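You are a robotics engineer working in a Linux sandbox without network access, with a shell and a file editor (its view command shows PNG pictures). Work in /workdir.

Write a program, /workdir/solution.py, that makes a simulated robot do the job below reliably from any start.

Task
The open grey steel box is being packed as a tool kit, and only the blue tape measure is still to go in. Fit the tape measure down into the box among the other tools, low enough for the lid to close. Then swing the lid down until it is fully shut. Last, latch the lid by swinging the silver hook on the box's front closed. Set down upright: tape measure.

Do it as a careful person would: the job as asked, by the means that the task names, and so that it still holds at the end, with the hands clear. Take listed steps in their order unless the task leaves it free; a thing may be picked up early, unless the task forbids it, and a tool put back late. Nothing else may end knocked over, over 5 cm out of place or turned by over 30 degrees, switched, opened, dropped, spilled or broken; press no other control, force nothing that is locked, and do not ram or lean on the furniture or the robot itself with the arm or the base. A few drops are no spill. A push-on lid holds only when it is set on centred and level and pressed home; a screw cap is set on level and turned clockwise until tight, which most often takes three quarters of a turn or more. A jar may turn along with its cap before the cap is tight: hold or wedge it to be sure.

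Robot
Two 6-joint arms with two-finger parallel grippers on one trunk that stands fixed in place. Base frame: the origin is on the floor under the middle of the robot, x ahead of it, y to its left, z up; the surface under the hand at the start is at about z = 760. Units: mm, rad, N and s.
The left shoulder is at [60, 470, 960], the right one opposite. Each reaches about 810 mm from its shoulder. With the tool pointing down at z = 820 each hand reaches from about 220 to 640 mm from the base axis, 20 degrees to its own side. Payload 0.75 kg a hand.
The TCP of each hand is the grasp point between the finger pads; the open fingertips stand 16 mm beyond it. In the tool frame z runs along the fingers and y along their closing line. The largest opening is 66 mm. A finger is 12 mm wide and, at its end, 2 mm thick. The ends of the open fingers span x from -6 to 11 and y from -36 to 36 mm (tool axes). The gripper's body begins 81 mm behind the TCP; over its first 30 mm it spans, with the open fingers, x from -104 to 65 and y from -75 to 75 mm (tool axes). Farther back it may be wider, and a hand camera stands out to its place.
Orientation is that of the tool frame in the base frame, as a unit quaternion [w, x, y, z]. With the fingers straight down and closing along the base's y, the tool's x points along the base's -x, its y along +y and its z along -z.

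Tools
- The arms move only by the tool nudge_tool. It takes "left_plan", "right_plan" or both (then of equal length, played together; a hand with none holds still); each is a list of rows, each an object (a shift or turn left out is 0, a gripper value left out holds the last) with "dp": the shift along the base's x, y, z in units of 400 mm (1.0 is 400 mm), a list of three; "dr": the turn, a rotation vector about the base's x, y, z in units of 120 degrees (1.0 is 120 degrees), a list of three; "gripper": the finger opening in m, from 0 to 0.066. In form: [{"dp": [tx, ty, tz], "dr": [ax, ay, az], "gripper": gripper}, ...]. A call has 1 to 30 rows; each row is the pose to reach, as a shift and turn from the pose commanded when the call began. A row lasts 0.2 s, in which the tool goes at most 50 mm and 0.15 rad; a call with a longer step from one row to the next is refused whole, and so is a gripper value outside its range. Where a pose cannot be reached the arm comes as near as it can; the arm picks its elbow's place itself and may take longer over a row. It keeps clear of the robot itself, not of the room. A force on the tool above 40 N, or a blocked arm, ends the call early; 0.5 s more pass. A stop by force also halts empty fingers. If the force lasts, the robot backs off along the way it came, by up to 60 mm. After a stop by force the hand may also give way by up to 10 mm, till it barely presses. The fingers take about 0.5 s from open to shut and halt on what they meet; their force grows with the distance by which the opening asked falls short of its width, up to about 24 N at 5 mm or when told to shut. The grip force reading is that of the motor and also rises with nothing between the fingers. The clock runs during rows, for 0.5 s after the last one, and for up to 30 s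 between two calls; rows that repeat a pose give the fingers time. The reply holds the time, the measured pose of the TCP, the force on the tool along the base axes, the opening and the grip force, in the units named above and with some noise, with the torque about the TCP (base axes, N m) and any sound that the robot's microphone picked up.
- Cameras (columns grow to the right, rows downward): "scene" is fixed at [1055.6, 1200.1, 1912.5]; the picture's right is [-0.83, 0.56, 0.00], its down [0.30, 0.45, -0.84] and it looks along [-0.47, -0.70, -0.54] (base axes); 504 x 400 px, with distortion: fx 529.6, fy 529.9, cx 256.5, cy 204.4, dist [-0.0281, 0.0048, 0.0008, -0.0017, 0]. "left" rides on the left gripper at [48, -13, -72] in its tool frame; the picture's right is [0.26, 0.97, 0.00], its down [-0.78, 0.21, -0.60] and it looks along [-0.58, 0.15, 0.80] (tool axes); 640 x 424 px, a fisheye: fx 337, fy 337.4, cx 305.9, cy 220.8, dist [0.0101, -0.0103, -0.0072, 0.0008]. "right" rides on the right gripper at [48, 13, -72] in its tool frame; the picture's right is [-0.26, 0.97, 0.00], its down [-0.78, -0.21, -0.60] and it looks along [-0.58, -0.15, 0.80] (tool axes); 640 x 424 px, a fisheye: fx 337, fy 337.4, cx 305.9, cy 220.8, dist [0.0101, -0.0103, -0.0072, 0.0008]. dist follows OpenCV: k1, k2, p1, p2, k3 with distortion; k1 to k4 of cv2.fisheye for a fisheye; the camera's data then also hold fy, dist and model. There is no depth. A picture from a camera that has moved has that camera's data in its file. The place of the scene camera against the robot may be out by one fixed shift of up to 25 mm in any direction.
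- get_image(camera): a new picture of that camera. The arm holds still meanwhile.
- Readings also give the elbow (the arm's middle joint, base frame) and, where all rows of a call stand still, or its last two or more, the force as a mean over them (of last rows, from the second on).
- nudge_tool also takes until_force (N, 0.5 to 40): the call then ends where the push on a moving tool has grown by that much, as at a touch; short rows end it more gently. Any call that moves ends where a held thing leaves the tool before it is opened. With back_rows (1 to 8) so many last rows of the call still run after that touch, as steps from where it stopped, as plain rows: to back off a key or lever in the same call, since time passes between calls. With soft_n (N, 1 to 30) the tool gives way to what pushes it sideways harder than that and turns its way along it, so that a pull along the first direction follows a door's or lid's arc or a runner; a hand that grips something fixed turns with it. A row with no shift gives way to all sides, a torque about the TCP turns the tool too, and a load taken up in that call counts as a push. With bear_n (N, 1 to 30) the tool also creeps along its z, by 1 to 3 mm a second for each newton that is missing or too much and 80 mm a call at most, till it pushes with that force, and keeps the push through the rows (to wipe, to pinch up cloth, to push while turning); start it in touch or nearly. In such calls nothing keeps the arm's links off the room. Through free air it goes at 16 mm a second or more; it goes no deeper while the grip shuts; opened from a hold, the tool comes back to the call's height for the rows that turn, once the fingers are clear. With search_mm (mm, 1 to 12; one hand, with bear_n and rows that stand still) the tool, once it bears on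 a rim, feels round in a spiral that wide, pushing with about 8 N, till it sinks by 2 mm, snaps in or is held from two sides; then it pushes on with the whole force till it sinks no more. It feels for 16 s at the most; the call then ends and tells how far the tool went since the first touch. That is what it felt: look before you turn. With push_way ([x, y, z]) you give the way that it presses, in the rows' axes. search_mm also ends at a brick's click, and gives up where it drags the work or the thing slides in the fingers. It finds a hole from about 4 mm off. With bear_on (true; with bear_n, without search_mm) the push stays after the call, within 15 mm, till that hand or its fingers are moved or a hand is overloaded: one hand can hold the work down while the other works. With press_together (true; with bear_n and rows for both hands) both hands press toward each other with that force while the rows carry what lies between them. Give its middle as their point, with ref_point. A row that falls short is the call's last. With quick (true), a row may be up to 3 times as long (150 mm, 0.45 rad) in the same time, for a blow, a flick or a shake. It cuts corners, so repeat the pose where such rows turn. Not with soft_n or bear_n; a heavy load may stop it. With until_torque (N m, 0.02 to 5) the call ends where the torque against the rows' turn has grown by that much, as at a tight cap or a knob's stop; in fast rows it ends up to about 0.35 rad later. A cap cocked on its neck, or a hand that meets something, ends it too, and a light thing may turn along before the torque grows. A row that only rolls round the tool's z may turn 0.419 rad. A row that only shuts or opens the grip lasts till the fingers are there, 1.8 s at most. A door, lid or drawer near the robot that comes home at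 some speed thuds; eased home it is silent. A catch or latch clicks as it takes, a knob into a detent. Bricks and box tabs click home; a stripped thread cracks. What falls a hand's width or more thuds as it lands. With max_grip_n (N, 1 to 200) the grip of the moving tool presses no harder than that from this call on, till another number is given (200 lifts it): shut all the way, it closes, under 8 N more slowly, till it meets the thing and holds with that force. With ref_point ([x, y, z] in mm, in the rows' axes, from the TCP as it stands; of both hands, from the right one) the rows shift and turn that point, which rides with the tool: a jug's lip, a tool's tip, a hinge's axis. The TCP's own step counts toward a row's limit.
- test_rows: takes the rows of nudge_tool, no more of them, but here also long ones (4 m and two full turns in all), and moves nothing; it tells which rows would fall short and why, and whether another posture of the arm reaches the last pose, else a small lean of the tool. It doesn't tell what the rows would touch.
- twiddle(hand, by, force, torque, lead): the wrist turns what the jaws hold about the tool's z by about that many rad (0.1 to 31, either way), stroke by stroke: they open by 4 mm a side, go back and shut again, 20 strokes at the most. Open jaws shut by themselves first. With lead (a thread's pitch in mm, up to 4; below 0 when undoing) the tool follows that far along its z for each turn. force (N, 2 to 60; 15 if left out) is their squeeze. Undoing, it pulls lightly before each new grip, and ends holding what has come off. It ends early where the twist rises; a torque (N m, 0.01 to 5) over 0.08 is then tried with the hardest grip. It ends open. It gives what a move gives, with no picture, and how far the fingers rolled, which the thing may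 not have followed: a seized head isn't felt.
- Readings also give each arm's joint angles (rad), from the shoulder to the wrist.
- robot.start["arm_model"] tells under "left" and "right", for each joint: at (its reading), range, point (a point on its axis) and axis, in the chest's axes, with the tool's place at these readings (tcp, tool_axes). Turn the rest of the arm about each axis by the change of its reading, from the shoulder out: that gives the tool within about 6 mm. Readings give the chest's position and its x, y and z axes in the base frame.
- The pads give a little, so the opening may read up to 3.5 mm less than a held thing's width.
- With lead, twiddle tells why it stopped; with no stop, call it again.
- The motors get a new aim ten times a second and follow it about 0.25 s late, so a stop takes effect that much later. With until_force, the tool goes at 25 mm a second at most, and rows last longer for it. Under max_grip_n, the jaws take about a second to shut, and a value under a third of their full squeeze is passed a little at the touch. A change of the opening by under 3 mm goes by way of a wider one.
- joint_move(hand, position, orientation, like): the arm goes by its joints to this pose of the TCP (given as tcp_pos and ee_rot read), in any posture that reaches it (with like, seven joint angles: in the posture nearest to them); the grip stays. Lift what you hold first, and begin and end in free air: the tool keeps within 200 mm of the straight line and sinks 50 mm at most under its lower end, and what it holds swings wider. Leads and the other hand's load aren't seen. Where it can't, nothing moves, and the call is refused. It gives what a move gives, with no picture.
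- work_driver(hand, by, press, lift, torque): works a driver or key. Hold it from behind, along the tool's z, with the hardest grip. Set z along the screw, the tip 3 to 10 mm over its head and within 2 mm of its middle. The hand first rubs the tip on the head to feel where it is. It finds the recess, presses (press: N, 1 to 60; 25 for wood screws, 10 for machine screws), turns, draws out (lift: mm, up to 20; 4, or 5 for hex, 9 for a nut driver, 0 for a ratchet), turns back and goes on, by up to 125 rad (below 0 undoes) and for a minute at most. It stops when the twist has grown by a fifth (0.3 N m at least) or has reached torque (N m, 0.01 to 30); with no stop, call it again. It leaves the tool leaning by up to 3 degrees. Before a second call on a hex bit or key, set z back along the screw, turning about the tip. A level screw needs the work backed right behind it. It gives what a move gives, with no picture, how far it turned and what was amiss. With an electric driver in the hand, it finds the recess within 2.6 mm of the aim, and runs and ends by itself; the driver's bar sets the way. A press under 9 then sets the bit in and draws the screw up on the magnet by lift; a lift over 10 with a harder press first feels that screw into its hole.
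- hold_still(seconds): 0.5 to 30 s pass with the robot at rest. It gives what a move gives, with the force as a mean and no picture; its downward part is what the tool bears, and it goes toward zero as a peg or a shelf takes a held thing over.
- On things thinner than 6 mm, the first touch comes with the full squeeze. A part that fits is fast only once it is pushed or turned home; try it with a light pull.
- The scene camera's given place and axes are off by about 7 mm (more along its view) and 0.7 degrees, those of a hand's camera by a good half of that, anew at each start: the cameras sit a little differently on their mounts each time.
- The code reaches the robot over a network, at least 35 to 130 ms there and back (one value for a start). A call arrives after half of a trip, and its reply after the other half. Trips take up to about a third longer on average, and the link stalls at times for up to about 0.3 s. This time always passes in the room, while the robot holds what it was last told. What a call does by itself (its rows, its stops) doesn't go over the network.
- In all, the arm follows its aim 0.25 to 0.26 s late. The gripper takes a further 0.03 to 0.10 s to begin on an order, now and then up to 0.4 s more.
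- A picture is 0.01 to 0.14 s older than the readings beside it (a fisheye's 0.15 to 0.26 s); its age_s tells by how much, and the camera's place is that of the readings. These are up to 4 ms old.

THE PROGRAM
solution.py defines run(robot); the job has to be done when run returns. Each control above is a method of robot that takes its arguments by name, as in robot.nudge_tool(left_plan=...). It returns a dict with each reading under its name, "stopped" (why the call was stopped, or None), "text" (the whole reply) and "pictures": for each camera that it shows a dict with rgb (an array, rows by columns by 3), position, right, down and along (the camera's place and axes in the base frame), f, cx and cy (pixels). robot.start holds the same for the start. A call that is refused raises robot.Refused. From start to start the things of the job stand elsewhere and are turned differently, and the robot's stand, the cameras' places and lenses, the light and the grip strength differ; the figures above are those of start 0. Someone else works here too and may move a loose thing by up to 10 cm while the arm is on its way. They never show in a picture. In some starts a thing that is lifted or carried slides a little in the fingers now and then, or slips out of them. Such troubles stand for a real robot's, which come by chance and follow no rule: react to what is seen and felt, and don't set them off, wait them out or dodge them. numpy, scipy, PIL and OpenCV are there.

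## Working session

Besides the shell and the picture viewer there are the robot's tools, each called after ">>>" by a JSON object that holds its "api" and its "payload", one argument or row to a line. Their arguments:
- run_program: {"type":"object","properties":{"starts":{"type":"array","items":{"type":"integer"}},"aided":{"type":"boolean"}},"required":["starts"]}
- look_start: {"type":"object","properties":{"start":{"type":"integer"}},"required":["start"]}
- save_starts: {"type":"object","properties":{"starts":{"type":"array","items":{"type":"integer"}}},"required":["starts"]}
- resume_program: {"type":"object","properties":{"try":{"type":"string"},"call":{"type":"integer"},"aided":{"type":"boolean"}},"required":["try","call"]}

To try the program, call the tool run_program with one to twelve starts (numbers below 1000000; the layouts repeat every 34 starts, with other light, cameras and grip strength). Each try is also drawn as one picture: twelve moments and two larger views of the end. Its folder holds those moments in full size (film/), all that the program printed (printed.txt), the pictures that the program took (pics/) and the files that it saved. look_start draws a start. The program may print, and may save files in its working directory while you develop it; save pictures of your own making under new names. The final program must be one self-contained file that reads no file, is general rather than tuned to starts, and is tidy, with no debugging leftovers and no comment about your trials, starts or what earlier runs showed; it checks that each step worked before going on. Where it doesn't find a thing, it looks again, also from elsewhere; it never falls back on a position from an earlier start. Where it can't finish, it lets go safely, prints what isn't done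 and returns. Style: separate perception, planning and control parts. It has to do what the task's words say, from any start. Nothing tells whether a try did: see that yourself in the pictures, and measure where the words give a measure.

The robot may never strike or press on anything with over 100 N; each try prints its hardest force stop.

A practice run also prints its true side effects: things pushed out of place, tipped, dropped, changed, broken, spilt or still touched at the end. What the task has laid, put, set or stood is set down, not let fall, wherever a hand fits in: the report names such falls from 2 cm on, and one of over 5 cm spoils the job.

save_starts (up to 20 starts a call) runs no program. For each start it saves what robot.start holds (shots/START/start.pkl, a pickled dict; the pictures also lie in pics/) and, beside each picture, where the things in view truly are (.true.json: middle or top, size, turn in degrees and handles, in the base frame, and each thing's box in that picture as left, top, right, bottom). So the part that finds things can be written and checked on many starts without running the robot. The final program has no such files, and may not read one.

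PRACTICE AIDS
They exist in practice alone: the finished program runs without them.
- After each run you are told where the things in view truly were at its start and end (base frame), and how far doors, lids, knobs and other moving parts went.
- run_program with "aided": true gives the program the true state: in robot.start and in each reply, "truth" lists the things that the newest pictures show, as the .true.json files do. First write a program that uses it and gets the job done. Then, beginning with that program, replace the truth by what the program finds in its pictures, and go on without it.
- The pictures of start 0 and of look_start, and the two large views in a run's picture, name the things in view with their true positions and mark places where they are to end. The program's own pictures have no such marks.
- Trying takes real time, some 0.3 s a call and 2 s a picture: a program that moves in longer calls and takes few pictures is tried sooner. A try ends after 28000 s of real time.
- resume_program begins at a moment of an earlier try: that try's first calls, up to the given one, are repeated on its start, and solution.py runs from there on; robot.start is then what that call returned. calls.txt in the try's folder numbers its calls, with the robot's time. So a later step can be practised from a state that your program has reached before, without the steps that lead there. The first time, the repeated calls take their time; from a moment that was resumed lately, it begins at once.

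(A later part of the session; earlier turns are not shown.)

```bash
cd /workdir && cat runs/039_start129/calls.txt; ls runs/039_start129/pics; cat src/50_control.py
```

```text
1 2.2 s get_image
2 8.2 s nudge_tool
3 8.2 s get_image
4 10.2 s get_image
5 13.1 s nudge_tool
6 13.2 s get_image
7 15.1 s get_image
8 17.8 s nudge_tool
9 18.8 s nudge_tool
000_left.json
000_left.png
000_right.json
000_right.png
000_scene.json
000_scene.png
001_scene.json
001_scene.png
004_scene.json
004_scene.png
005_left.json
005_left.png
007_scene.json
007_scene.png
008_left.json
008_left.png


# ----------------------------------------------------------------------------
# Control
# ----------------------------------------------------------------------------

FAST, STEADY, GENTLE, SLOW = 42, 25, 12, 8  # mm per row
STRETCHED = 1.0  # the elbow's angle, in rad


class Arm:
    """One arm and its camera. Its poses are the readings, corrected by what the camera has shown."""

    def __init__(self, robot, side):
        self.robot, self.side = robot, side
        self.sign = 1 if side == "left" else -1
        start = robot.start
        chest = pose(np.transpose(start["chest axes"]), start["chest position"])
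        self.chain = Kinematics(start["arm_model"][side], chest)
        self.shoulder = self.chain.points[1]
        self.error = np.zeros(6)
        self.lead = np.zeros(6)
        self.sag = np.zeros(6)
        self.seen_box = False
        self._note(start)
        self.home = self.q
        self.mount = calibrate_mount(start["pictures"][side], self.read, self.opening)
        self.held = None
        self.asked = FULL_OPENING
        self.trail = []

    def _note(self, reply):
        w, x, y, z = reply[f"{self.side}_ee_rot"]
        self.read = pose(Rotation.from_quat([x, y, z, w]).as_matrix(), reply[f"{self.side}_tcp_pos"])
        angles = np.array(reply[f"{self.side}_joint angles"])[self.chain.used]
        self.q = self.chain.solve(self.read, angles)[0]
        self.opening = reply[f"{self.side}_grip_width"]

    @property
    def pose(self):
        return offset(self.read, self.error)

    def pose_at(self, q):
        return offset(self.chain.forward(q)[0], self.error)

    def posture_for(self, target):
        """Rough joint angles for a pose with the fingers pointing down."""
        way = target[:3, 3] - self.shoulder
        bearing = np.arctan2(way[1], way[0])
        roll = (np.arctan2(-target[1, 0], -target[0, 0]) - bearing + np.pi) % (2 * np.pi) - np.pi
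        return np.array([-bearing * self.sign, 0.2, 1.7, 0, 1.2, roll * self.sign])

    def joints_for(self, target, seed=None):
        """Joint angles for a pose, clear of the limits, of full stretch and of a straight wrist, or None."""
        q, miss = self.chain.solve(offset(target, -self.error), self.q if seed is None else seed, margin=0.03)
        return q if miss < 0.5 and q[2] > 0.6 and q[4] > 0.15 else None

    def look(self):
        view = View(self.robot.get_image(camera=self.side)["pictures"][self.side], self.pose @ self.mount)
        for hull in finger_hulls(self.opening):
            view.ignore(place(self.pose, hull))
        return view

    def body(self):
        """Points of the hand and of what it holds, in the tool frame."""
        load = [] if self.held is None else [place(self.held, TAPE_BULK)]
        return np.vstack([PALM, finger_points(self.opening), *load])

    def grip(self, opening):
        self._note(self.robot.nudge_tool(**{f"{self.side}_plan": [{"gripper": opening / 1000}] * 2}))
        self.asked = opening
        self.trail.append((self.q, opening))

    def holds(self):
        return self.held is not None and self.opening > TAPE_WIDTH - 8

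    def mark(self):
        """Note this as the safe place to go back to."""
        self.trail = [(self.q, self.asked)]

    def retrace(self):
        """Undo the moves and grips made since the mark, the last one first."""
        for opening, steps in groupby(self.trail[::-1], key=lambda step: step[1]):
            self.grip(opening)
            self.run([q for q, _ in steps])
        self.mark()

    def _friction(self, q):
        """The angle by which each joint's command has to lead before the joint moves."""
        reach = np.linalg.norm((self.chain.forward(q)[0][:3, 3] - self.shoulder)[:2])
        return np.radians([0.16, 0.25 + 0.0022 * reach, 0.52, 0.28, 0.28, 0.15])

    def _commands(self, path):
        """Joint commands that lead a path by the friction, in steps that a row allows."""
        q, lead = self.q, self.lead
        commands = [q + lead]
        for goal in path:
            way = np.sign(goal - q) * (np.abs(goal - q) > 3e-4)
            lead = lead + way * np.maximum(0.8 * self._friction(goal) - way * (lead - self.sag), 0)
            for command in ([q + lead] if len(commands) == 1 else []) + [goal + lead]:
                step = difference(self.chain.forward(command)[0], self.chain.forward(commands[-1])[0])
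                commands += list(np.linspace(commands[-1], command, rows_for(step, 46) + 1)[1:])
            q = goal
        return commands

    def run(self, path, retries=2):
        """Follow joint angles. On a stretched arm friction alone can read as a stopping force, so it tries again."""
        before, commands = self.q, self._commands(path)
        for first in range(0, len(commands) - 1, 30):
            begin, *poses = (self.chain.forward(q)[0] for q in commands[first:first + 31])
            rows = [{"dp": (d[:3] / 400).tolist(), "dr": (d[3:] / np.radians(120)).tolist()}
                    for d in (difference(T, begin) for T in poses)]
            reply = self.robot.nudge_tool(**{f"{self.side}_plan": rows})
            self._note(reply)
            if reply["stopped"]:
                self.lead = np.zeros(6)
                done = np.linalg.norm(path - self.q, axis=1).argmin()
                self.trail += [(q, self.asked) for q in path[:done]]
                if "left the tool" in reply["stopped"]:
                    raise Lost("the tape measure slipped out of the fingers")
                if retries and self.q[2] < STRETCHED:
                    return self.run(path[done:], retries - 1)
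                raise Stopped(f"the {self.side} arm was stopped: {reply['stopped']}")
        self.trail += [(q, self.asked) for q in path]
        self.lead = commands[-1] - self.q
        friction, way = self._friction(self.q), np.sign(self.q - before)
        slid = (np.abs(self.q - before) > 0.004) & (way * (path[-1] - [before, *path][-2]) > 0)
        self.sag = np.where(slid, self.lead - way * friction,
                            np.clip(self.sag, self.lead - friction, self.lead + friction))

    def follow(self, targets, pace=STEADY):
        """Go through poses on straight lines."""
        T, q, path = self.pose, self.q, []
        for target in targets:
            step = difference(target, T)
            count = rows_for(step, pace)
            for k in range(1, count + 1):
                q, miss = self.chain.solve(offset(offset(T, step * k / count), -self.error), q, margin=0.02)
                if miss > 8:
                    raise Trouble(f"a pose is out of the {self.side} arm's reach")
                path.append(q)
            T = target
        self.run(path)

    def swing(self, goal, pace=FAST):
        """Go to joint angles through free air."""
        poses = [self.chain.forward(q)[0] for q in np.linspace(self.q, goal, 9)]
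        count = max(rows_for(8 * difference(b, a), pace) for a, b in zip(poses, poses[1:]))
        self.run(np.linspace(self.q, goal, count + 1)[1:])

    def settle(self, target, tolerance=1.2):
        """Take out what friction has left of the way to a pose in free air."""
        for _ in range(3):
            if apart(target, self.pose) < tolerance:
                break
            self.follow([target], SLOW)

    def creep(self, way, limit, step=2.5):
        """Go on in small steps until the tool stays behind, and ease off; tells whether that came within the limit."""
        start, stalls, sag = self.pose, 0, self.sag
        while stalls < 2:
            gone = difference(self.pose, start)[:3] @ way
            if gone > limit:
                return False
            try:
                self.follow([shifted(start, way * (gone + step))], SLOW)
            except Stopped:
                break
            progress = difference(self.pose, start)[:3] @ way - gone
            stalls = stalls + 1 if progress < 0.3 * step else 0
            sag = self.sag if progress > 0.7 * step else sag
            note('creep', difference(self.pose, start))
        self.sag = sag
        self.follow([shifted(self.pose, -0.6 * way)], SLOW)
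        return True


def rows_for(step, pace):
    return int(max(np.linalg.norm(step[:3]), 330 * np.linalg.norm(step[3:])) / pace) + 1
```

```bash
cd /workdir && cat src/60_task.py
```

```text
# ----------------------------------------------------------------------------
# The job
# ----------------------------------------------------------------------------

class Job:
    def __init__(self, robot):
        self.robot = robot
        self.left, self.right = Arm(robot, "left"), Arm(robot, "right")
        self.box = None
        self.box_in_scene = None
        self.box_surveyed = False
        self.lid = LID_OPEN

    # Looking and moving

    def scene(self):
        return View(self.robot.get_image(camera="scene")["pictures"]["scene"])

    def locate_box(self, arm):
        """Find the box with the scene camera, or else with a hand's camera from high above the table."""
        for y in (None, None, 150, 0):
            if y is not None:
                arm.follow([vantage(arm, np.array([400, y, TABLE]), turn(Z, -90 * arm.sign) @ DOWN, 540)])
            self.box = self.box_in_scene = find_box(self.scene() if y is None else arm.look(), self.lid)
            if self.box is not None:
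                note('box', self.box)
                return
        raise Trouble("the box was not found")

    def watch_box(self):
        """Follow the box if the scene camera shows that it has been moved."""
        moved = track_box(self.scene(), self.box_in_scene, self.lid)
        if moved is not None:
            self.box = offset(self.box, difference(moved, self.box_in_scene))
            self.box_in_scene = moved
            self.left.seen_box = self.right.seen_box = False

    def align(self, arm, view, doubt, hook=None):
        """Correct the box's place and the hand's turn by a hand's picture; tells whether it shows the box."""
        around = copy(view)
        if arm.held is not None:
            around.ignore(place(arm.pose @ arm.held, TAPE_BULK[::3]))
        doubt, trials = (doubt, 5000) if arm.seen_box else (spread(15, 3.5), 20000)
        fit = box_model(self.lid, hook).fit(around, self.box, doubt, arm.pose[:3, 3], trials)
        shown = fit.share > 0.42 and fit.matched > 35
        if shown:
            hand = inverse(fit.pose) @ arm.pose
            if not self.box_surveyed:
                self.box = shifted(self.box, arm.read[:3, 3] - place(self.box, hand[:3, 3]))
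            arm.error = difference(self.box @ hand, arm.read)
            arm.seen_box = True
            view.camera = arm.pose @ arm.mount
        note('sight', fit.share, int(fit.matched), self.box, arm.error, log=dict(camera=view.camera, box=self.box, lid=self.lid, tool=arm.pose))
        return shown

    def sight(self, arm, doubt=spread(4, 1.2), hook=None):
        view = arm.look()
        self.align(arm, view, doubt, hook)
        return view

    def travel(self, arm, target, seed=None, pace=FAST):
        goal = arm.joints_for(target, arm.posture_for(target) if seed is None else seed)
        if goal is None:
            raise Trouble(f"a pose is out of the {arm.side} arm's reach")
        self.travel_to(arm, goal, pace)

    def travel_to(self, arm, goal, pace=FAST):
        things = Block(self.box, (-500, -900, -50), (500, 900, TAPE_HEIGHT))
        for stop in plan_route(arm, goal, obstacles(self.box, self.lid) + [things]):
            arm.swing(stop, pace)
        if arm.held is None:
            arm.mark()

    def approach(self, arm, target, seed=None, pace=FAST, hook=None):
        """Go to a pose that depends on the box, until the hand's picture shows that it is there."""
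        for lift in (0, 0, 15, 30, 0):
            self.travel(arm, shifted(target(), lift * Z), seed, pace)
            self.watch_box()
            view = arm.look()
            if not self.align(arm, view, spread(7, 2.5), hook):
                arm.seen_box = False
            elif apart(arm.pose, target()) < 35 + lift:
                return view
        raise Trouble(f"the {arm.side} hand's camera does not show the box where it is expected")

    def vantage(self, arm, point, distance):
        return vantage(arm, place(self.box, point), along_box(arm, self.box), distance)

    def view_of(self, arm, point, distance):
        """Look along the box at a point given in its frame."""
        self.travel(arm, self.vantage(arm, point, distance))
        return self.sight(arm, spread(6, 2))

    # The tape measure

    def choose_spot(self, arm):
        for x, y, distance in ((-45, 110, 330), (-30, 80, 290), (0, 20, 360), (30, 110, 330)):
            view = self.approach(arm, lambda: self.vantage(arm, (x, y, FLOOR), distance))
            spot, clutter = plan_spot(arm, self.box, ground_clutter(view, self.box))
            note('spot', spot, clutter)
            if clutter < 0.08:
                return spot
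        raise Trouble("no free place was found in the box")

    def survey_table(self, arm, tape):
        y = np.clip(place(inverse(self.box) @ tape, TAPE_HUB)[1], 470, 560)
        return ground_clutter(self.view_of(arm, (0, y, 0), 400), self.box, tape)

    def in_box(self, point):
        return (np.abs(place(inverse(self.box), point)[:2]) < (BOX_X, BOX_Y)).all()

    def tape_in(self, view, attitudes=ANY_ATTITUDE):
        return find_tape(without_box(view, self.box, self.lid, TAPE_HEIGHT + 3), self.box[2, 3] + 1, attitudes)

    def search_tape(self, arm, near=None, attitudes=ANY_ATTITUDE):
        """Look for the tape measure near a point, then all over the table and in the box."""
        looks = [(-20, 330, 400), (-20, 470, 400), (-110, 260, 330), (80, 260, 330), (0, 600, 400), (-30, 60, 330)]
        if near is not None:
            looks.insert(0, (*place(inverse(self.box), near)[:2], 320))
        for x, y, distance in looks:
            tape = self.tape_in(self.view_of(arm, (x, y, TAPE_HUB[2]), distance), attitudes)
            if tape is not None:
                return tape
        raise Trouble("the tape measure was not found")

    def follow_tape(self, arm, tape):
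        view = self.sight(arm)
        found = track_tape(view, tape, spread((6, 6, 2), (1, 1, 5)))
        return self.tape_in(view) if found is None else settled(found)

    def reach_tape(self, arm, tape):
        """Bring the open fingers to the tape measure, looking again on the way; returns its pose and the grasp."""
        for _ in range(5):
            grasp = plan_grasp(arm, self.box, tape)
            self.travel(arm, standoff(arm, grasp.entry(tape)))
            arm.grip(grasp.opening)
            for last in (False, True):
                seen = self.follow_tape(arm, tape)
                if seen is None or apart(seen, tape) > 14:
                    break
                tape = seen
                arm.settle(backed(grasp.entry(tape), 42))
                if last:
                    arm.follow([grasp.entry(tape)], SLOW)
                    note('at grasp', difference(arm.pose, grasp.entry(tape)))
                    return tape, grasp
            arm.retrace()
            tape = self.search_tape(arm, tape[:3, 3]) if seen is None else seen
        raise Trouble("the tape measure kept moving")

    def check_hold(self, arm, view):
        """Update how the tape measure sits in the fingers."""
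        if not arm.holds():
            raise Lost("the tape measure is not in the fingers")
        in_hand = copy(view)
        in_hand.camera = arm.mount
        found = track_tape(in_hand, arm.held, spread((4, 1, 4), (1, 7, 1)))
        if found is not None:
            arm.held = found
        note('held', place(arm.held, TAPE_HUB), np.degrees(np.arctan2(arm.held[0, 2], -arm.held[2, 2])), arm.opening)

    def drag_tape(self, arm, tape):
        """Draw the tape measure into the open with the shut fingertips pressed on it."""
        arm.grip(0)
        if not arm.creep(arm.pose[:3, 2], 25):
            raise Lost("the fingertips did not meet the tape measure")
        pressed = shifted(arm.pose, -5 * Z)
        arm.follow([pressed, shifted(pressed, plan_drag(self.box, tape))], SLOW)
        note('drag', plan_drag(self.box, tape), difference(arm.pose, pressed), _L.log[-1]['rep']['left_contact_force'])

    def pick_tape(self, arm, tape, grasp):
        """Grip the tape measure and lift it clear."""
        if grasp.slide:
            arm.follow([tape @ shifted(grasp.grip, -8 * Z)], 3)
        arm.grip(0)
        arm.held = grasp.held()
        arm.follow([backed(arm.pose, 15)], SLOW)
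        self.check_hold(arm, arm.look())
        clear = backed(arm.pose, 50)
        lift = 85 if is_upright(tape) or self.in_box(tape[:3, 3]) else 25
        arm.follow([clear, leaned(arm, shifted(clear, lift * Z))])

    def set_down(self, arm, opening):
        """Lower the tape measure until it is borne, and let go; returns its pose."""
        if not arm.creep(-Z, 25):
            raise Trouble("nothing came to bear the tape measure")
        if not arm.holds():
            raise Lost("the tape measure is not in the fingers")
        tape = arm.pose @ arm.held
        note('down', inverse(self.box) @ tape, between(tape[:3, 2], Z))
        arm.grip(opening)
        arm.held = None
        return tape

    def turn_tape(self, arm, tape, grasp, clutter):
        """Set a fallen tape measure on its foot, or else on its side, from where the next grasp can."""
        standing = grasp.stands_it_up()
        clearing = plan_clearing(self.box, clutter, tape, standing)
        note('clearing', clearing)

        def above(height):
            return shifted(plan_set_down(arm, clearing, standing, obstacles(self.box, self.lid)), height * Z)

        self.travel(arm, above(80), pace=STEADY)
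        self.check_hold(arm, self.sight(arm, spread(6, 2)))
        arm.follow([above(12)], GENTLE)
        tape = self.set_down(arm, FULL_OPENING)
        free = shifted(arm.pose, grasp.slide * tape[:3, 2])
        arm.follow([free, backed(free, 60)], SLOW)

    def place_tape(self, arm, spot):
        """Stand the tape measure on a spot of the box's floor."""
        def above(height):
            return hold_over(arm, self.box, spot + height * Z)

        self.check_hold(arm, self.approach(arm, lambda: above(RIM + 22), pace=STEADY))
        for height in (RIM + 12, RIM - 20, 55, 10):
            arm.follow([above(height)], GENTLE)
            arm.settle(above(height), 2.5)
            note('above', height, difference(arm.pose, above(height)))
            if 10 < height < RIM:
                self.check_hold(arm, self.sight(arm))
        self.set_down(arm, RELEASE_OPENING)

    def rise(self, arm):
        """Take the empty hand up until it is clear of the box."""
        arm.held = None
        start = arm.pose
        lift = self.box[2, 3] + RIM + 60 - start[2, 3]
        arm.mark()
        if lift > 35 and self.in_box(start[:3, 3]):
            arm.follow([backed(start, 35), leaned(arm, shifted(start, lift * Z), axis=self.box[:3, 0])], GENTLE)
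        elif lift > 35:
            arm.follow([leaned(arm, shifted(start, lift * Z))], GENTLE)
        arm.grip(FULL_OPENING)
        arm.mark()

    def pack_tape(self):
        arm = self.left
        self.locate_box(arm)
        spot = self.choose_spot(arm)
        tape = self.search_tape(arm, attitudes=STANDING)
        for _ in range(20):
            clutter = None if is_upright(tape) else self.survey_table(arm, tape)
            placed = False
            try:
                tape, grasp = self.reach_tape(arm, tape)
                if grasp.hover:
                    self.drag_tape(arm, tape)
                elif is_upright(tape):
                    self.pick_tape(arm, tape, grasp)
                    self.place_tape(arm, spot)
                    placed = True
                elif clutter is not None:
                    self.pick_tape(arm, tape, grasp)
                    self.turn_tape(arm, tape, grasp, clutter)
            except Lost as mishap:
                print(f"Looking again: {mishap}.")
            left_at = arm.pose[:3, 3]
            self.rise(arm)
            tape = self.search_tape(arm, left_at)
            note('now', inverse(self.box) @ tape, between(tape[:3, 2], Z), tr())
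            if placed and is_upright(tape) and self.in_box(tape[:3, 3]):
                self.box_surveyed = True
                return
        raise Trouble("the tape measure could not be carried into the box")

    # The lid

    def swing_lid(self, arm):
        """Take the lid between the fingers at its side and lower it until it is just ajar."""
        astride = LID_OPEN - 7.5
        self.approach(arm, lambda: fork_pose(self.box, astride, -70, FULL_OPENING), FORK_POSTURE)
        arm.settle(fork_pose(self.box, astride, -25, FULL_OPENING), 3)
        self.sight(arm)
        arm.follow([fork_pose(self.box, astride, 30, FULL_OPENING)], GENTLE)
        arm.grip(FORK_OPENING)
        arm.follow([fork_pose(self.box, angle, 30, FORK_OPENING) for angle in range(100, 50, -4)], GENTLE)
        arm.grip(FULL_OPENING)
        arm.follow([fork_pose(self.box, angle, 32, FULL_OPENING, min(FORK_SLOPE, 46 - angle))
                    for angle in range(46, 13, -4)], GENTLE)
        view = arm.look()
        ajar = read_lid(view, self.box, np.arange(7.5, 22, 1.5))
        if ajar is not None:
            self.lid = ajar
            self.align(arm, view, spread(7, 2.5))
        note(tr())

    def ease_lid_home(self, arm):
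        """Rest the lower finger on the rim and draw it out, so that the lid slides down its slope."""
        arm.follow([fork_pose(self.box, 8, 24, FULL_OPENING, FORK_SLOPE)], SLOW)
        if not arm.creep(-Z, 30):
            raise Trouble("the finger did not meet the box's rim")
        note('rest', place(inverse(self.box) @ arm.pose, (2, 36, 16)), arm.opening)
        rearward, outward = self.box[:3, :2].T
        arm.follow([shifted(arm.pose, 33 * outward)], 1.5)
        self.lid = 0
        arm.mark()
        arm.follow([shifted(arm.pose, 50 * outward + 20 * rearward + 30 * Z)], GENTLE)
        arm.mark()

    def shut_lid(self):
        arm = self.left
        for _ in range(3):
            if self.lid == LID_OPEN:
                self.swing_lid(arm)
                self.ease_lid_home(arm)
            else:
                arm.follow([backed(arm.pose, 20)], GENTLE)
            angle = read_lid(self.sight(arm), self.box, (0, 3, 8, LID_OPEN))
            note(tr())
            if angle == 0:
                self.travel_to(arm, arm.home)
                return
            self.lid = LID_OPEN if angle == LID_OPEN else 0
            arm.seen_box = False
        raise Trouble("the lid does not show as shut")

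    # The hook

    def latch(self):
        arm, angle = self.right, HOOK_OPEN
        rotation, entry = plan_push(arm, self.box)

        def ready(distance):
            return backed(hook_push(self.box, rotation, entry, 0)[0], distance)

        self.approach(arm, lambda: ready(130), PUSH_POSTURE, hook=angle)
        for overshoot in (4, 7, 10):
            arm.settle(ready(50), 3)
            self.sight(arm, hook=angle)
            arm.settle(ready(35), 2)
            poses = hook_push(self.box, rotation, entry, overshoot)
            arm.follow(poses[:1], SLOW)
            note('entry', difference(arm.pose, poses[0]), rotation[:, 1], entry)
            arm.follow(poses[1:], 4)
            note('pushed', difference(arm.pose, poses[-1]))
            clear = hook_push(self.box, rotation, entry, -8)[-1]
            arm.follow([clear, backed(clear, 50)], SLOW)
            arm.mark()
            angle = read_hook(self.sight(arm, hook=0), self.box)
            note(tr())
            if angle is not None and angle <= 2:
                arm.follow([backed(clear, 110)])
                self.travel_to(arm, arm.home)
                return
        raise Trouble("the hook does not show as closed")

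    # Giving up

    def let_go(self):
        """Go back the way that led into the work, which also puts a held tape measure back."""
        for arm in (self.left, self.right):
            try:
                arm.retrace()
            except (Trouble, self.robot.Refused) as trouble:
                print(f"The {arm.side} hand could not go back: {trouble}.")


def run(robot):
    job = Job(robot)
    steps = [(job.pack_tape, "standing the tape measure in the box"), (job.shut_lid, "shutting the lid"),
             (job.latch, "latching the hook")]
    for done, (step, _) in enumerate(steps):
        try:
            step()
        except (Trouble, robot.Refused) as trouble:
            print(f"Stopped: {trouble}. Not done: {', '.join(name for _, name in steps[done:])}.")
            job.let_go()
            return
    print("The tape measure stands in the box, the lid is shut and the hook is closed.")
```

```bash
cd /workdir && cat src/40_planning.py
```

```text
# ----------------------------------------------------------------------------
# Planning
# ----------------------------------------------------------------------------

DOWN = np.diag([-1.0, 1, -1])
GRIP_HEIGHT = 52
RELEASE_OPENING = 40
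WEDGE_HEIGHT, WEDGE_WAY = 41, 11
MOST_LEAN = 50
FORK_RADIUS, FORK_OPENING, FORK_SLOPE = 165, 36, 25
FORK_POSTURE = np.array([0.2, 0.7, 1.2, 1.6, 1.4, 1.4])
PUSH_POSTURE = np.array([1.2, 0.2, 2.0, -1.0, 0.8, 2.0])
OWN_BODY = [Block(np.eye(4), (-300, -600, 0), (178, 600, 840)), Block(np.eye(4), (-70, -70, 0), (70, 70, 1700)),
            Block(np.eye(4), (-20, 390, 0), (140, 550, 1000)), Block(np.eye(4), (-20, -550, 0), (140, -390, 1000))]


def obstacles(box, lid_angle):
    return [block._replace(frame=box @ block.frame) for block in box_blocks(lid_angle)] + OWN_BODY


def clearance(poses, body, blocks):
    points = np.vstack([place(T, body) for T in poses])
    return min(block.distance(points).min() for block in blocks)


def backed(T, distance):
    """A tool pose drawn back along its fingers."""
    return shifted(T, -distance * T[:3, 2])


def leaned(arm, T, pivot=None, axis=None):
    """The pose itself, or else its least lean about a pivot, that the arm reaches."""
    pivot = T[:3, 3] if pivot is None else pivot
    axis = np.cross(T[:3, 3] - arm.shoulder, Z) if axis is None else axis
    for lean in sorted(range(-36, 37, 3), key=abs):
        candidate = hinged(axis, pivot, lean) @ T
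        if arm.joints_for(candidate, arm.posture_for(candidate)) is not None:
            return candidate
    raise Trouble(f"a pose is out of the {arm.side} arm's reach")


def standoff(arm, entry):
    """Where the hand first looks at what it is about to grip."""
    return leaned(arm, backed(entry, 100), entry[:3, 3])


def along_box(arm, box):
    """Fingers down and closing across the box, the camera looking along it from the arm's side."""
    return box[:3, :3] @ turn(Z, -90 * arm.sign) @ DOWN


def vantage(arm, point, rotation, distance):
    """A pose from which the camera sees a point at this distance, just ahead of the fingertips."""
    sight = arm.mount[:3, 3] + distance * unit((-0.3, 0.08 * arm.sign, 1))
    return leaned(arm, pose(rotation, point - rotation @ sight), point)


def plan_route(arm, goal, blocks):
    """Joint angles to pass on the way to a goal: none if that is clear, else raised ones."""
    body = arm.body()
    ends = clearance([arm.pose, arm.pose_at(goal)], body, blocks)
    best = (-np.inf, None)
    for first, second in ((0, 0), (0.2, 0), (0, 0.2), (0.2, 0.2), (0.45, 0), (0, 0.45), (0.45, 0.45)):
        stops = [q - lift * np.eye(6)[1] for q, lift in ((arm.q, first), (goal, second)) if lift] + [goal]
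        path = np.vstack([np.linspace(a, b, 16) for a, b in zip([arm.q] + stops, stops)])
        room = clearance([arm.pose_at(q) for q in path], body, blocks)
        if room > min(30, ends - 3):
            return stops
        best = max(best, (room, stops), key=lambda entry: entry[0])
    if best[0] < 5:
        raise Trouble(f"there is no clear way for the {arm.side} arm")
    return best[1]


def plan_spot(arm, box, clutter):
    """The clearest place on the box's floor that leaves room for the hand, and its clutter."""
    front = BOX_X - WALL - finger_points(RELEASE_OPENING)[:, 1].max() - 6
    side, back = (BOX_Y - WALL, BOX_X) - PALM[:, :2].max(0) - 8
    spots = lattice((-front, -side, FLOOR), (back, side, FLOOR), 2)
    foot = lattice((-TAPE_WIDTH / 2, -TAPE_LENGTH / 2, 0), (TAPE_WIDTH / 2, TAPE_LENGTH / 2, 0), 8)
    under = clutter(spots[:, None] + foot)
    reach = np.linalg.norm(place(box, spots) - arm.shoulder, axis=1)
    best = np.argmin(under.max(1) + under.mean(1) + 0.002 * reach + 0.005 * np.maximum(reach - 590, 0))
    return spots[best], under[best].mean()


def plan_clearing(box, clutter, tape, standing):
    """A free place on the table, by a short and free way; a tape measure laid on its side needs more room."""
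    spots = lattice((-60, 280, 0), (60, 620, 0), 10)
    start = place(inverse(box) @ tape, TAPE_HUB)
    ring = np.array([turn(Z, angle) @ X for angle in range(0, 360, 20)])
    under, beside = (clutter(spots[:, None] + np.vstack([radius * ring for radius in radii]))
                     for radii in ((0, 25, 50), (70, 100, 130)))
    cost = 2 * under.max(1) + beside.mean(1) + 0.3 * clutter(np.linspace(start, spots, 20)).max(0)
    cost += 0.001 * np.linalg.norm(spots - start, axis=1) + 0.006 * (not standing) * np.maximum(400 - spots[:, 1], 0)
    return place(box, spots[cost.argmin()])


class Grasp(NamedTuple):
    """The hand's pose in the tape measure's frame, and its opening before.

    A wedging hand first slides down the case by `slide`; one that only presses on it first waits `hover` above it."""
    grip: np.ndarray
    opening: float
    slide: float = 0
    hover: float = 0

    def entry(self, tape):
        return backed(tape @ shifted(self.grip, self.slide * Z), self.hover)

    def held(self):
        """The tape measure's pose in the tool frame once the fingers have squared it between them."""
        held = inverse(self.grip)
        across = held[:3, 0 if self.slide else 1]
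        rotation = toward(across, np.sign(across[1]) * Y) @ held[:3, :3]
        return pose(rotation, place(held, TAPE_HUB) * (1, 0, 1) - rotation @ TAPE_HUB)

    def stands_it_up(self):
        """Whether a lean of the hand brings the tape measure so near to upright that it settles on its foot."""
        return between(self.grip[:3, 2], -Z) - MOST_LEAN < (13 if self.slide else 30)


def side_grasps(tape):
    """Grasps across the flat sides, each with its cost."""
    spins = [spin for spin in range(-180, 180, 15) if between(turn(Y, spin) @ Z, tape[2, :3]) < MOST_LEAN]
    for spin, flip, lean in product([0] if is_upright(tape) else spins, (0, 180), (0, -8, 8, -16, 16, -24, 24)):
        centred = pose(turn(X, lean) @ turn(Z, flip) @ DOWN, GRIP_HEIGHT * Z)
        for aside, along, opening in product((0, -3, 3, -6, 6), (0, -8, 8), (FULL_OPENING, 58, 51, 45)):
            grip = hinged(Y, TAPE_HUB, spin) @ shifted(centred, (along, aside, 0))
            yield 0.17 * abs(lean) + 0.1 * abs(aside) + 0.1 * abs(along), Grasp(grip, opening)


def wedge_grasps(tape):
    """Grasps of a lying tape measure: it is longer than the opening, so its round top is wedged between the tips."""
    upper = np.sign(tape[2, 1])
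    for slope, flip in product(range(50, 101, 4), (90, 270)):
        rotation = turn(X, -upper * slope) @ turn(Z, flip) @ DOWN
        tip = min((rotation @ (x, 0, 16) for x in (-3, 8)), key=lambda corner: corner[2])
        if between(rotation @ Z, -tape[2, :3]) < MOST_LEAN:
            yield -5, Grasp(pose(rotation, (0, -4 * upper, WEDGE_HEIGHT) - tip), FULL_OPENING, WEDGE_WAY)


def presses(tape):
    """Ways to set the shut fingertips on top of a tape measure that cannot be gripped where it is."""
    top = place(tape, TAPE_HUB) + hub_height(-tape[:3, :3]) * Z
    for yaw, pitch, roll in product(range(0, 360, 30), (0, -15, 15), (0, -15, 15)):
        rotation = turn(Z, yaw) @ DOWN @ turn(Y, pitch) @ turn(X, roll)
        yield 0, Grasp(inverse(tape) @ pose(rotation, top - rotation @ (2.5, 0, 16)), FULL_OPENING, hover=15)


def best_grasp(arm, tape, blocks, grasps):
    """The grasp with most room, or None; for a fallen tape measure, one that can stand it up if there is any."""
    options = []
    for cost, grasp in grasps:
        T = grasp.entry(tape)
        cost += 0.5 * abs(arm.posture_for(T)[5])
        if not is_upright(tape):
            cost += 0.03 * between(T[:3, 2], -Z) + 3 * (not grasp.stands_it_up())
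        options.append((cost, grasp))
    best = (-8, None)
    for cost, grasp in sorted(options, key=lambda option: option[0]):
        merit = (5 if grasp.slide else 12) - cost
        fingers, approach = finger_points(grasp.opening), [backed(grasp.entry(tape), way) for way in (0, 15, 40, 90)]
        whole = approach + [tape @ grasp.grip]
        for poses, body, things, least in ((approach, fingers, [Case(tape)], -3), (whole, fingers, blocks, 1),
                                           (whole, PALM, blocks, 3)):
            if merit > best[0]:
                gap = clearance(poses, body, things)
                merit = min(merit, gap - cost) if gap > least else -np.inf
        if merit > best[0] and all(arm.joints_for(T, arm.posture_for(T)) is not None for T in whole[::2]):
            if clearance([standoff(arm, approach[0])], PALM, blocks) > 5:
                best = (merit, grasp)
    note('grasp merit', best[0], best[1] and (best[1].opening, best[1].slide, best[1].stands_it_up(), round(between(best[1].entry(tape)[:3, 2], -Z))))
    return best[1]


def plan_grasp(arm, box, tape):
    """How to grip the tape measure; failing that, how to press on it if it is beside the box."""
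    blocks = obstacles(box, LID_OPEN)
    grasp = best_grasp(arm, tape, blocks, wedge_grasps(tape) if abs(tape[2, 1]) > 0.75 else side_grasps(tape))
    if grasp is None and place(inverse(box) @ tape, TAPE_HUB)[1] > BOX_Y:
        grasp = best_grasp(arm, tape, blocks, presses(tape))
    if grasp is None:
        raise Trouble("there is no room for the fingers around the tape measure")
    return grasp


def plan_drag(box, tape):
    """The shift that takes the tape measure off the box's wall and toward the middle of the free table."""
    hub = place(inverse(box) @ tape, TAPE_HUB)
    return box[:3, :2] @ (np.clip(hub[:2], (-40, BOX_Y + 95), (40, np.inf)) - hub[:2])


def plan_set_down(arm, point, standing, blocks):
    """The hand's pose that sets the held tape measure down at a point: on its foot, or else toward its side."""
    held = arm.held[:3, :3]
    up = held[:, 2] if standing else min(held[:, 1], -held[:, 1], key=lambda side: side[2])
    leaning = toward(DOWN @ up, Z, MOST_LEAN if standing else 42) @ DOWN
    best = (-np.inf, None)
    for yaw in range(0, 360, 10):
        rotation = turn(Z, yaw) @ leaning
        T = pose(rotation, point + hub_height(rotation @ held) * Z - rotation @ place(arm.held, TAPE_HUB))
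        poses = [T, shifted(T, 80 * Z), backed(T, 70)]
        postures = [arm.joints_for(U, arm.posture_for(U)) for U in poses]
        room = clearance(poses, PALM, blocks)
        if room > 5 and all(q is not None for q in postures):
            merit = min(room, 40) - 4 * np.abs(postures[0] - arm.q).max()
            if not standing:
                merit -= 25 * abs(rotation @ held[:, 2] @ unit((point - arm.shoulder) * (1, 1, 0)))
            best = max(best, (merit, T), key=lambda option: option[0])
    note('set down merit', best[0], standing)
    if best[1] is None:
        raise Trouble("there is no room to set the tape measure down")
    return best[1]


def hold_over(arm, box, foot):
    """The hand's pose that holds the tape measure along the box, its foot at a point of the box's frame."""
    tape = box @ pose(turn(Z, 90), foot)
    if tape[:3, 0] @ along_box(arm, box) @ arm.held[:3, 0] < 0:
        tape = tape @ pose(turn(Z, 180))
    return leaned(arm, tape @ inverse(arm.held), axis=box[:3, 0])


def fork_pose(box, angle, depth, opening, pitch=0):
    """The left hand astride the lid's left side: its lower finger `depth` under it, sloping down by `pitch`."""
    rotation = turn(X, pitch) @ axes(-Y, -X)
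    edge = np.array([LID_HINGE[0] - FORK_RADIUS, BOX_Y, LID_LOW])
    return box @ lid_frame(angle) @ pose(rotation, edge - rotation @ (0, opening / 2, 16 - depth))


def hook_push(box, rotation, entry, overshoot):
    """Poses that set the lower fingertip under the hook's tab, lift it and carry it over to the pin."""
    track = [(-36, entry), (-35.5, 90), (-34, 100), (-31, 110), (-25, 119), (-18, 124), (-13 + overshoot, 127)]
    return [box @ pose(rotation, (-116, y, z) - rotation @ (2.5, -FULL_OPENING / 2, 16)) for y, z in track]


def plan_push(arm, box):
    """The right hand's turn (in the box's frame) whose pad faces upward most, and how low it enters."""
    fingers, blocks, options = finger_points(FULL_OPENING), box_blocks(0), []
    for bearing, pitch, roll in product(range(25, 66, 5), range(35, 66, 5), (0, -5, -10, -15)):
        rotation = axes(turn(Z, bearing) @ turn(Y, pitch) @ X, -X) @ turn(Z, roll)
        poses = hook_push(np.eye(4), rotation, 74, 5)[::3]
        room = min(clearance(poses, fingers, blocks), clearance(poses, PALM, blocks) - 8, 10)
        slope = np.degrees(np.arctan2(rotation[2, 1], rotation[1, 1]))
        for entry in (74, 78, 82):
            above = min(clearance(hook_push(box, rotation, entry, 5)[:1], np.vstack([fingers, PALM]), OWN_BODY), 13)
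            if room > 4 and above > -3:
                options.append((slope + 2 * (room + above) - entry, rotation, entry))
    best = (-np.inf, None, None)
    for merit, rotation, entry in sorted(options, key=lambda option: -option[0]):
        if merit > best[0]:
            poses = hook_push(box, rotation, entry, 5)[::3]
            postures = [arm.joints_for(T, PUSH_POSTURE) for T in [backed(poses[0], 130), *poses]]
            if all(q is not None for q in postures):
                merit -= 80 * max(max(0.45 - q[4], 0) + max(q[5] - 2.6, 0) for q in postures)
                best = max(best, (merit, rotation, entry), key=lambda option: option[0])
    if best[1] is None:
        raise Trouble("there is no room for the hand at the hook")
    return best[1:]
```

```bash
cd /workdir && cat dev/r106.py; cat dev/show.py; cat src/30_perception.py
```

```text
import sys,json; sys.path.insert(0,'/workdir'); sys.path.insert(0,'/workdir/dev')
from solution import *
from common import save,montage
def pic(run,name):
    d=json.load(open(f'/workdir/runs/{run}/pics/{name}.json')); d['rgb']=cv2.imread(f'/workdir/runs/{run}/pics/{name}.png')[...,::-1].copy(); return d
def draw(v,model,T):
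    im=v.rgb.copy(); _,px,_,_=model.seen(v,T)
    for p in px: cv2.circle(im,tuple(np.int32(p+0.5).tolist()),1,(255,0,0),-1)
    return im
if __name__=='__main__':
    box=pose(position=(420,-50,760)); ims=[]
    mount=inverse(np.eye(4))
    for name,lid in (('073_left',12),('095_left',0),('097_left',0),('100_left',0)):
        v=View(pic('033_start106',name))
        R=axes((-0.58,0.15,0.80),(0.26,0.97,0)); tool=v.camera@inverse(pose(R,(48,-13,-72)))
        for hull in finger_hulls(66): v.ignore(place(tool,hull))
        f=box_model(lid).fit(v,box,spread(15,3.5),tool[:3,3],20000)
        print(name,round(f.share,2),round(f.matched),np.round(difference(box@inverse(f.pose)@tool,tool)*[1,1,1,57.3,57.3,57.3],1))
        ims.append(draw(v,box_model(lid),f.pose))
        if lid==0:
            print({a:(round(g.share,2),round(g.matched)) for a in (0,3,8,105) for g in [box_model(a).fit(v,f.pose,spread(5,1.5),v.camera[:3,3],trials=2000)]})
    save('a.png',montage(ims,2))
    v=View(pic('033_start106','073_left')); tool=v.camera@inverse(pose(R,(48,-13,-72)))
    for hull in finger_hulls(66): v.ignore(place(tool,hull))
    b=offset(tool,np.r_[10,-4,-5,np.radians([-1,0,4])]); g=tool@inverse(b)@box
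    for a in np.arange(7.5,24,1.5):
        f=box_model(a).fit(v,g,spread(7,2.5),tool[:3,3],3000)
        print(a,round(f.share,2),round(f.matched),np.round(difference(box@inverse(f.pose)@tool,tool)*[1,1,1,57.3,57.3,57.3],1))
import sys; sys.path.insert(0,'/workdir/dev')
from common import *
L=pickle.load(open(sys.argv[1]+'/log.pkl','rb'))['log']
P=[(k,e) for k,e in enumerate(L) if e['kind']=='pic']
sel=eval(sys.argv[2]) if len(sys.argv)>2 else range(len(P))
sc=float(sys.argv[3]) if len(sys.argv)>3 else 1
cols=int(sys.argv[4]) if len(sys.argv)>4 else 3
ims=[label(cv2.resize(P[j][1]['rep']['pictures'][P[j][1]['cam']]['rgb'],None,fx=sc,fy=sc,interpolation=cv2.INTER_AREA if sc<1 else cv2.INTER_CUBIC),f"{j} {P[j][1].get('tag','')}") for j in sel]
save('a.png',montage(ims,cols))


# ----------------------------------------------------------------------------
# Perception, things
# ----------------------------------------------------------------------------

TAPE = tape_model()
TAPE_PAINT = tape_paint()
STANDING = [turn(Z, yaw) for yaw in range(0, 360, 15)]
ANY_ATTITUDE = [yaw @ attitude for yaw in STANDING
                for attitude in [turn(X, 90), turn(X, -90)] + [turn(Y, k * 360 / 14) for k in range(14)]]


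def calibrate_mount(picture, tool, opening):
    """Where a hand's camera truly sits on the tool, from how it sees the fingers."""
    view = View(picture)
    fit = finger_model(opening).fit(view, tool, spread(3.3, 0.25), view.camera[:3, 3], trials=2000)
    return inverse(fit.pose if fit.share > 0.5 else tool) @ view.camera


def find_box(view, lid_angle):
    """The box anywhere in front of the robot, or None."""
    model = box_model(lid_angle)
    rough = model.fit(view, pose(position=(420, 0, TABLE)), spread((90, 130, 1), (0.1, 0.1, 9)), trials=20000)
    fit = model.fit(view, rough.pose, spread((12, 12, 8), (0.5, 0.5, 2)), trials=2000)
    return levelled(fit.pose) if fit.share > 0.36 else None


def track_box(view, box, lid_angle):
    """The box's new pose if it has been moved from this one, else None."""
    model = box_model(lid_angle)
    here = model.fit(view, box, spread((3, 3, 1), (0.1, 0.1, 1)), trials=500)
    there = model.fit(view, box, spread((50, 50, 1), (0.1, 0.1, 12)), trials=10000)
    note('track_box', here.share, there.share, difference(there.pose, box))
    return levelled(there.pose) if there.share > max(0.3, 1.3 * here.share) else None


def read_lid(view, box, angles):
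    """The one of these angles at which the lid matches a hand's picture best, or None."""
    shares = {angle: box_model(angle).fit(view, box, spread(7, 2.5), view.camera[:3, 3], trials=3000).share
              for angle in angles}
    angle = max(shares, key=shares.get)
    note('lid', *shares.values())
    return angle if shares[angle] > 0.4 else None


def read_hook(view, box):
    """The angle at which the hook's edges match the picture best, or None."""
    shares = {}
    for angle in range(0, HOOK_OPEN + 1, 2):
        _, pixels, normals, polarity = Wireframe(hook_edges(angle), [hook_tab(angle)], spacing=2).seen(view, box)
        if len(pixels):
            gaps, clear = view.nearest_edges(pixels, normals, polarity, 3)
            shares[angle] = np.sum(clear * np.exp(-0.5 * (gaps / 1.5) ** 2)) / (len(pixels) + 5)
    angle = max(shares, key=shares.get, default=None)
    note('hook', angle, shares.get(angle), shares.get(0))
    return angle if shares.get(angle, 0) > 0.33 else None


def without_box(view, box, lid_angle, above=0):
    """The view less what the box's walls above this height and its lid cover."""
    rest = copy(view)
    for block in box_blocks(lid_angle):
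        corners = place(block.frame, list(product(*zip(block.low, block.high))))
        if corners[:, 2].max() > above:
            rest.ignore(place(box, np.maximum(corners, (-np.inf, -np.inf, above))))
    return rest


def ground_clutter(view, box, tape=None):
    """For points in the box's frame: how thickly edges and unseen places lie around.

    With the tape measure's pose it is the table's clutter: all but that, down to a few times the table's grain."""
    xs, ys = np.arange(-200, 200), np.arange(-200, 750)
    grid = np.stack(np.broadcast_arrays(xs[:, None], ys[None], TOOL_HEIGHT), -1)
    pixels = view.project(place(box, grid))
    plan = cv2.GaussianBlur(cv2.remap(view.log, np.float32(pixels), None, cv2.INTER_LINEAR), (0, 0), 1.2)
    contrast = np.sqrt(np.square(np.gradient(plan, axis=(0, 1))).sum(0).mean(-1))
    shown = view.sample(without_box(view, box, LID_OPEN, TOOL_HEIGHT).usable, pixels)
    faintest = 0.08
    if tape is not None:
        faintest = 2.5 * np.median(contrast[shown])
        covered = cv2.dilate(np.uint8(view.outline(place(tape, TAPE_HULL))), np.ones((19, 19)))
        contrast = cv2.GaussianBlur(contrast * (view.sample(covered, pixels) == 0), (0, 0), 3)
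    clutter = cv2.GaussianBlur(np.where(shown, contrast ** 4 / (contrast ** 4 + faintest ** 4), 1), (0, 0), 10)

    def lookup(points):
        index = np.clip(np.round(points[..., :2] - grid[0, 0, :2]), 0, np.array(clutter.shape) - 1).astype(int)
        return clutter[index[..., 0], index[..., 1]]
    return lookup


def soft_step(value, width):
    return 1 / (1 + np.exp(-np.clip(value / width, -20, 20)))


def tape_colours(view):
    """How dark and how blue each pixel is for this picture's light, from 0 to 1."""
    red, green, blue = view.log.transpose(2, 0, 1)
    brightness, tint = view.log.mean(2), blue - (red + green) / 2
    cast = np.median(tint[brightness < np.percentile(brightness, 30)])
    blueness = soft_step(tint - cast - 0.2, 0.04) * soft_step(0.3 - (green - red), 0.04)
    darkness = soft_step(max(np.percentile(brightness, 90) - 0.35, np.log(135)) - brightness, 0.07) * (1 - blueness)
    return darkness, blueness


def colour_match(view, colours, T, shifts=np.zeros((1, 3))):
    """For each shift of a tape measure's pose: how well its dark and its blue parts match, from 0 to 1."""
    shares = []
    for image, paint in zip(colours, TAPE_PAINT):
        weight = paint[:, 1] @ T[:3, :3].T @ unit(view.camera[:3, 3] - T[:3, 3]) - 0.1
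        pixels = view.project(place(T, paint[weight > 0, 0]) + shifts[:, None])
        weight = weight[weight > 0] * view.sample(view.usable, pixels)
        shares.append((view.sample(image, pixels) * weight).sum(1) / (weight.sum(1) + 0.5))
    return shares[0] * shares[1] ** 0.5


def likely_spots(view, colours, level):
    """Places just above this level with something blue in something dark, the likeliest first."""
    cell = 3
    xs, ys = np.arange(150, 700, cell), np.arange(-350, 850, cell)
    grid = np.stack(np.broadcast_arrays(xs[:, None], ys[None], level + TAPE_HUB[2]), -1)
    pixels = view.project(grid)
    near = np.linalg.norm(grid - view.camera[:3, 3], axis=-1) < 650
    darkness, blueness = (np.float32(near * view.sample(image * view.usable, pixels)) for image in colours)

    def around(image, radius):
        return cv2.GaussianBlur(image, (0, 0), radius / cell)

    blue, body = around(np.maximum(blueness - 0.2, 0), 15), darkness + blueness
    merit = around(body, 15) * blue / (blue + 0.01) * (1.3 - around(body, 45))
    peaks = (merit == cv2.dilate(merit, np.ones((15, 15)))) & (merit > 0.02)
    return grid[peaks][np.argsort(-merit[peaks])[:4]]


def fit_tape(view, colours, guess, doubt, enough=50):
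    """A tape measure near a guess, and how sure it is, from 0 to 1; less so with too few edge points."""
    fit = TAPE.fit(view, guess, doubt, place(guess, TAPE_HUB), trials=1000)
    return fit.pose, fit.share * min(1, fit.matched / enough) * colour_match(view, colours, fit.pose)[0]


def find_tape(view, level, attitudes):
    """The pose of the tape measure at rest on this level in one of these attitudes, or None."""
    colours, eye = tape_colours(view), view.camera[:3, 3]
    shifts = lattice((-32, -32, 0), (32, 32, 0), 4)[::2]
    guesses = []
    for spot, rotation in product(likely_spots(view, colours, level), attitudes):
        hub = eye + (spot - eye) * (level + hub_height(rotation) - eye[2]) / (spot[2] - eye[2])
        guess = pose(rotation, hub - rotation @ TAPE_HUB)
        match = colour_match(view, colours, guess, shifts)
        best = np.argsort(-match)[:30]
        deltas = np.c_[shifts[best], np.zeros((30, 3))]
        merit = match[best] * (10 + np.maximum(TAPE.rate(view, guess, hub, deltas, 2, most=80), 0))
        guesses.append((merit.max(), offset(guess, deltas[merit.argmax()])))
    guesses = [guess for _, guess in sorted(guesses, key=lambda entry: -entry[0])]
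    standing = [guess for guess in guesses if is_upright(guess)][:4]
    fallen = [settled(fit_tape(view, colours, guess, spread((4, 4, 2), 8))[0])
              for guess in [guess for guess in guesses if not is_upright(guess)][:8]]
    fits = [fit_tape(view, colours, guess, spread((4, 4, 2), (1, 1, 7))) for guess in standing + fallen]
    found, sureness = max(fits, key=lambda fit: fit[1] * (1.2 if is_upright(fit[0]) else 1), default=(np.eye(4), 0))
    note('find_tape', found, between(found[:3, 2], Z), sureness)
    return settled(found) if sureness > 0.25 else None


def track_tape(view, guess, doubt):
    """The tape measure where it is expected, or None."""
    found, sureness = fit_tape(view, tape_colours(view), guess, doubt, enough=20)
    note('track', found, sureness)
    return found if sureness > 0.15 else None
```

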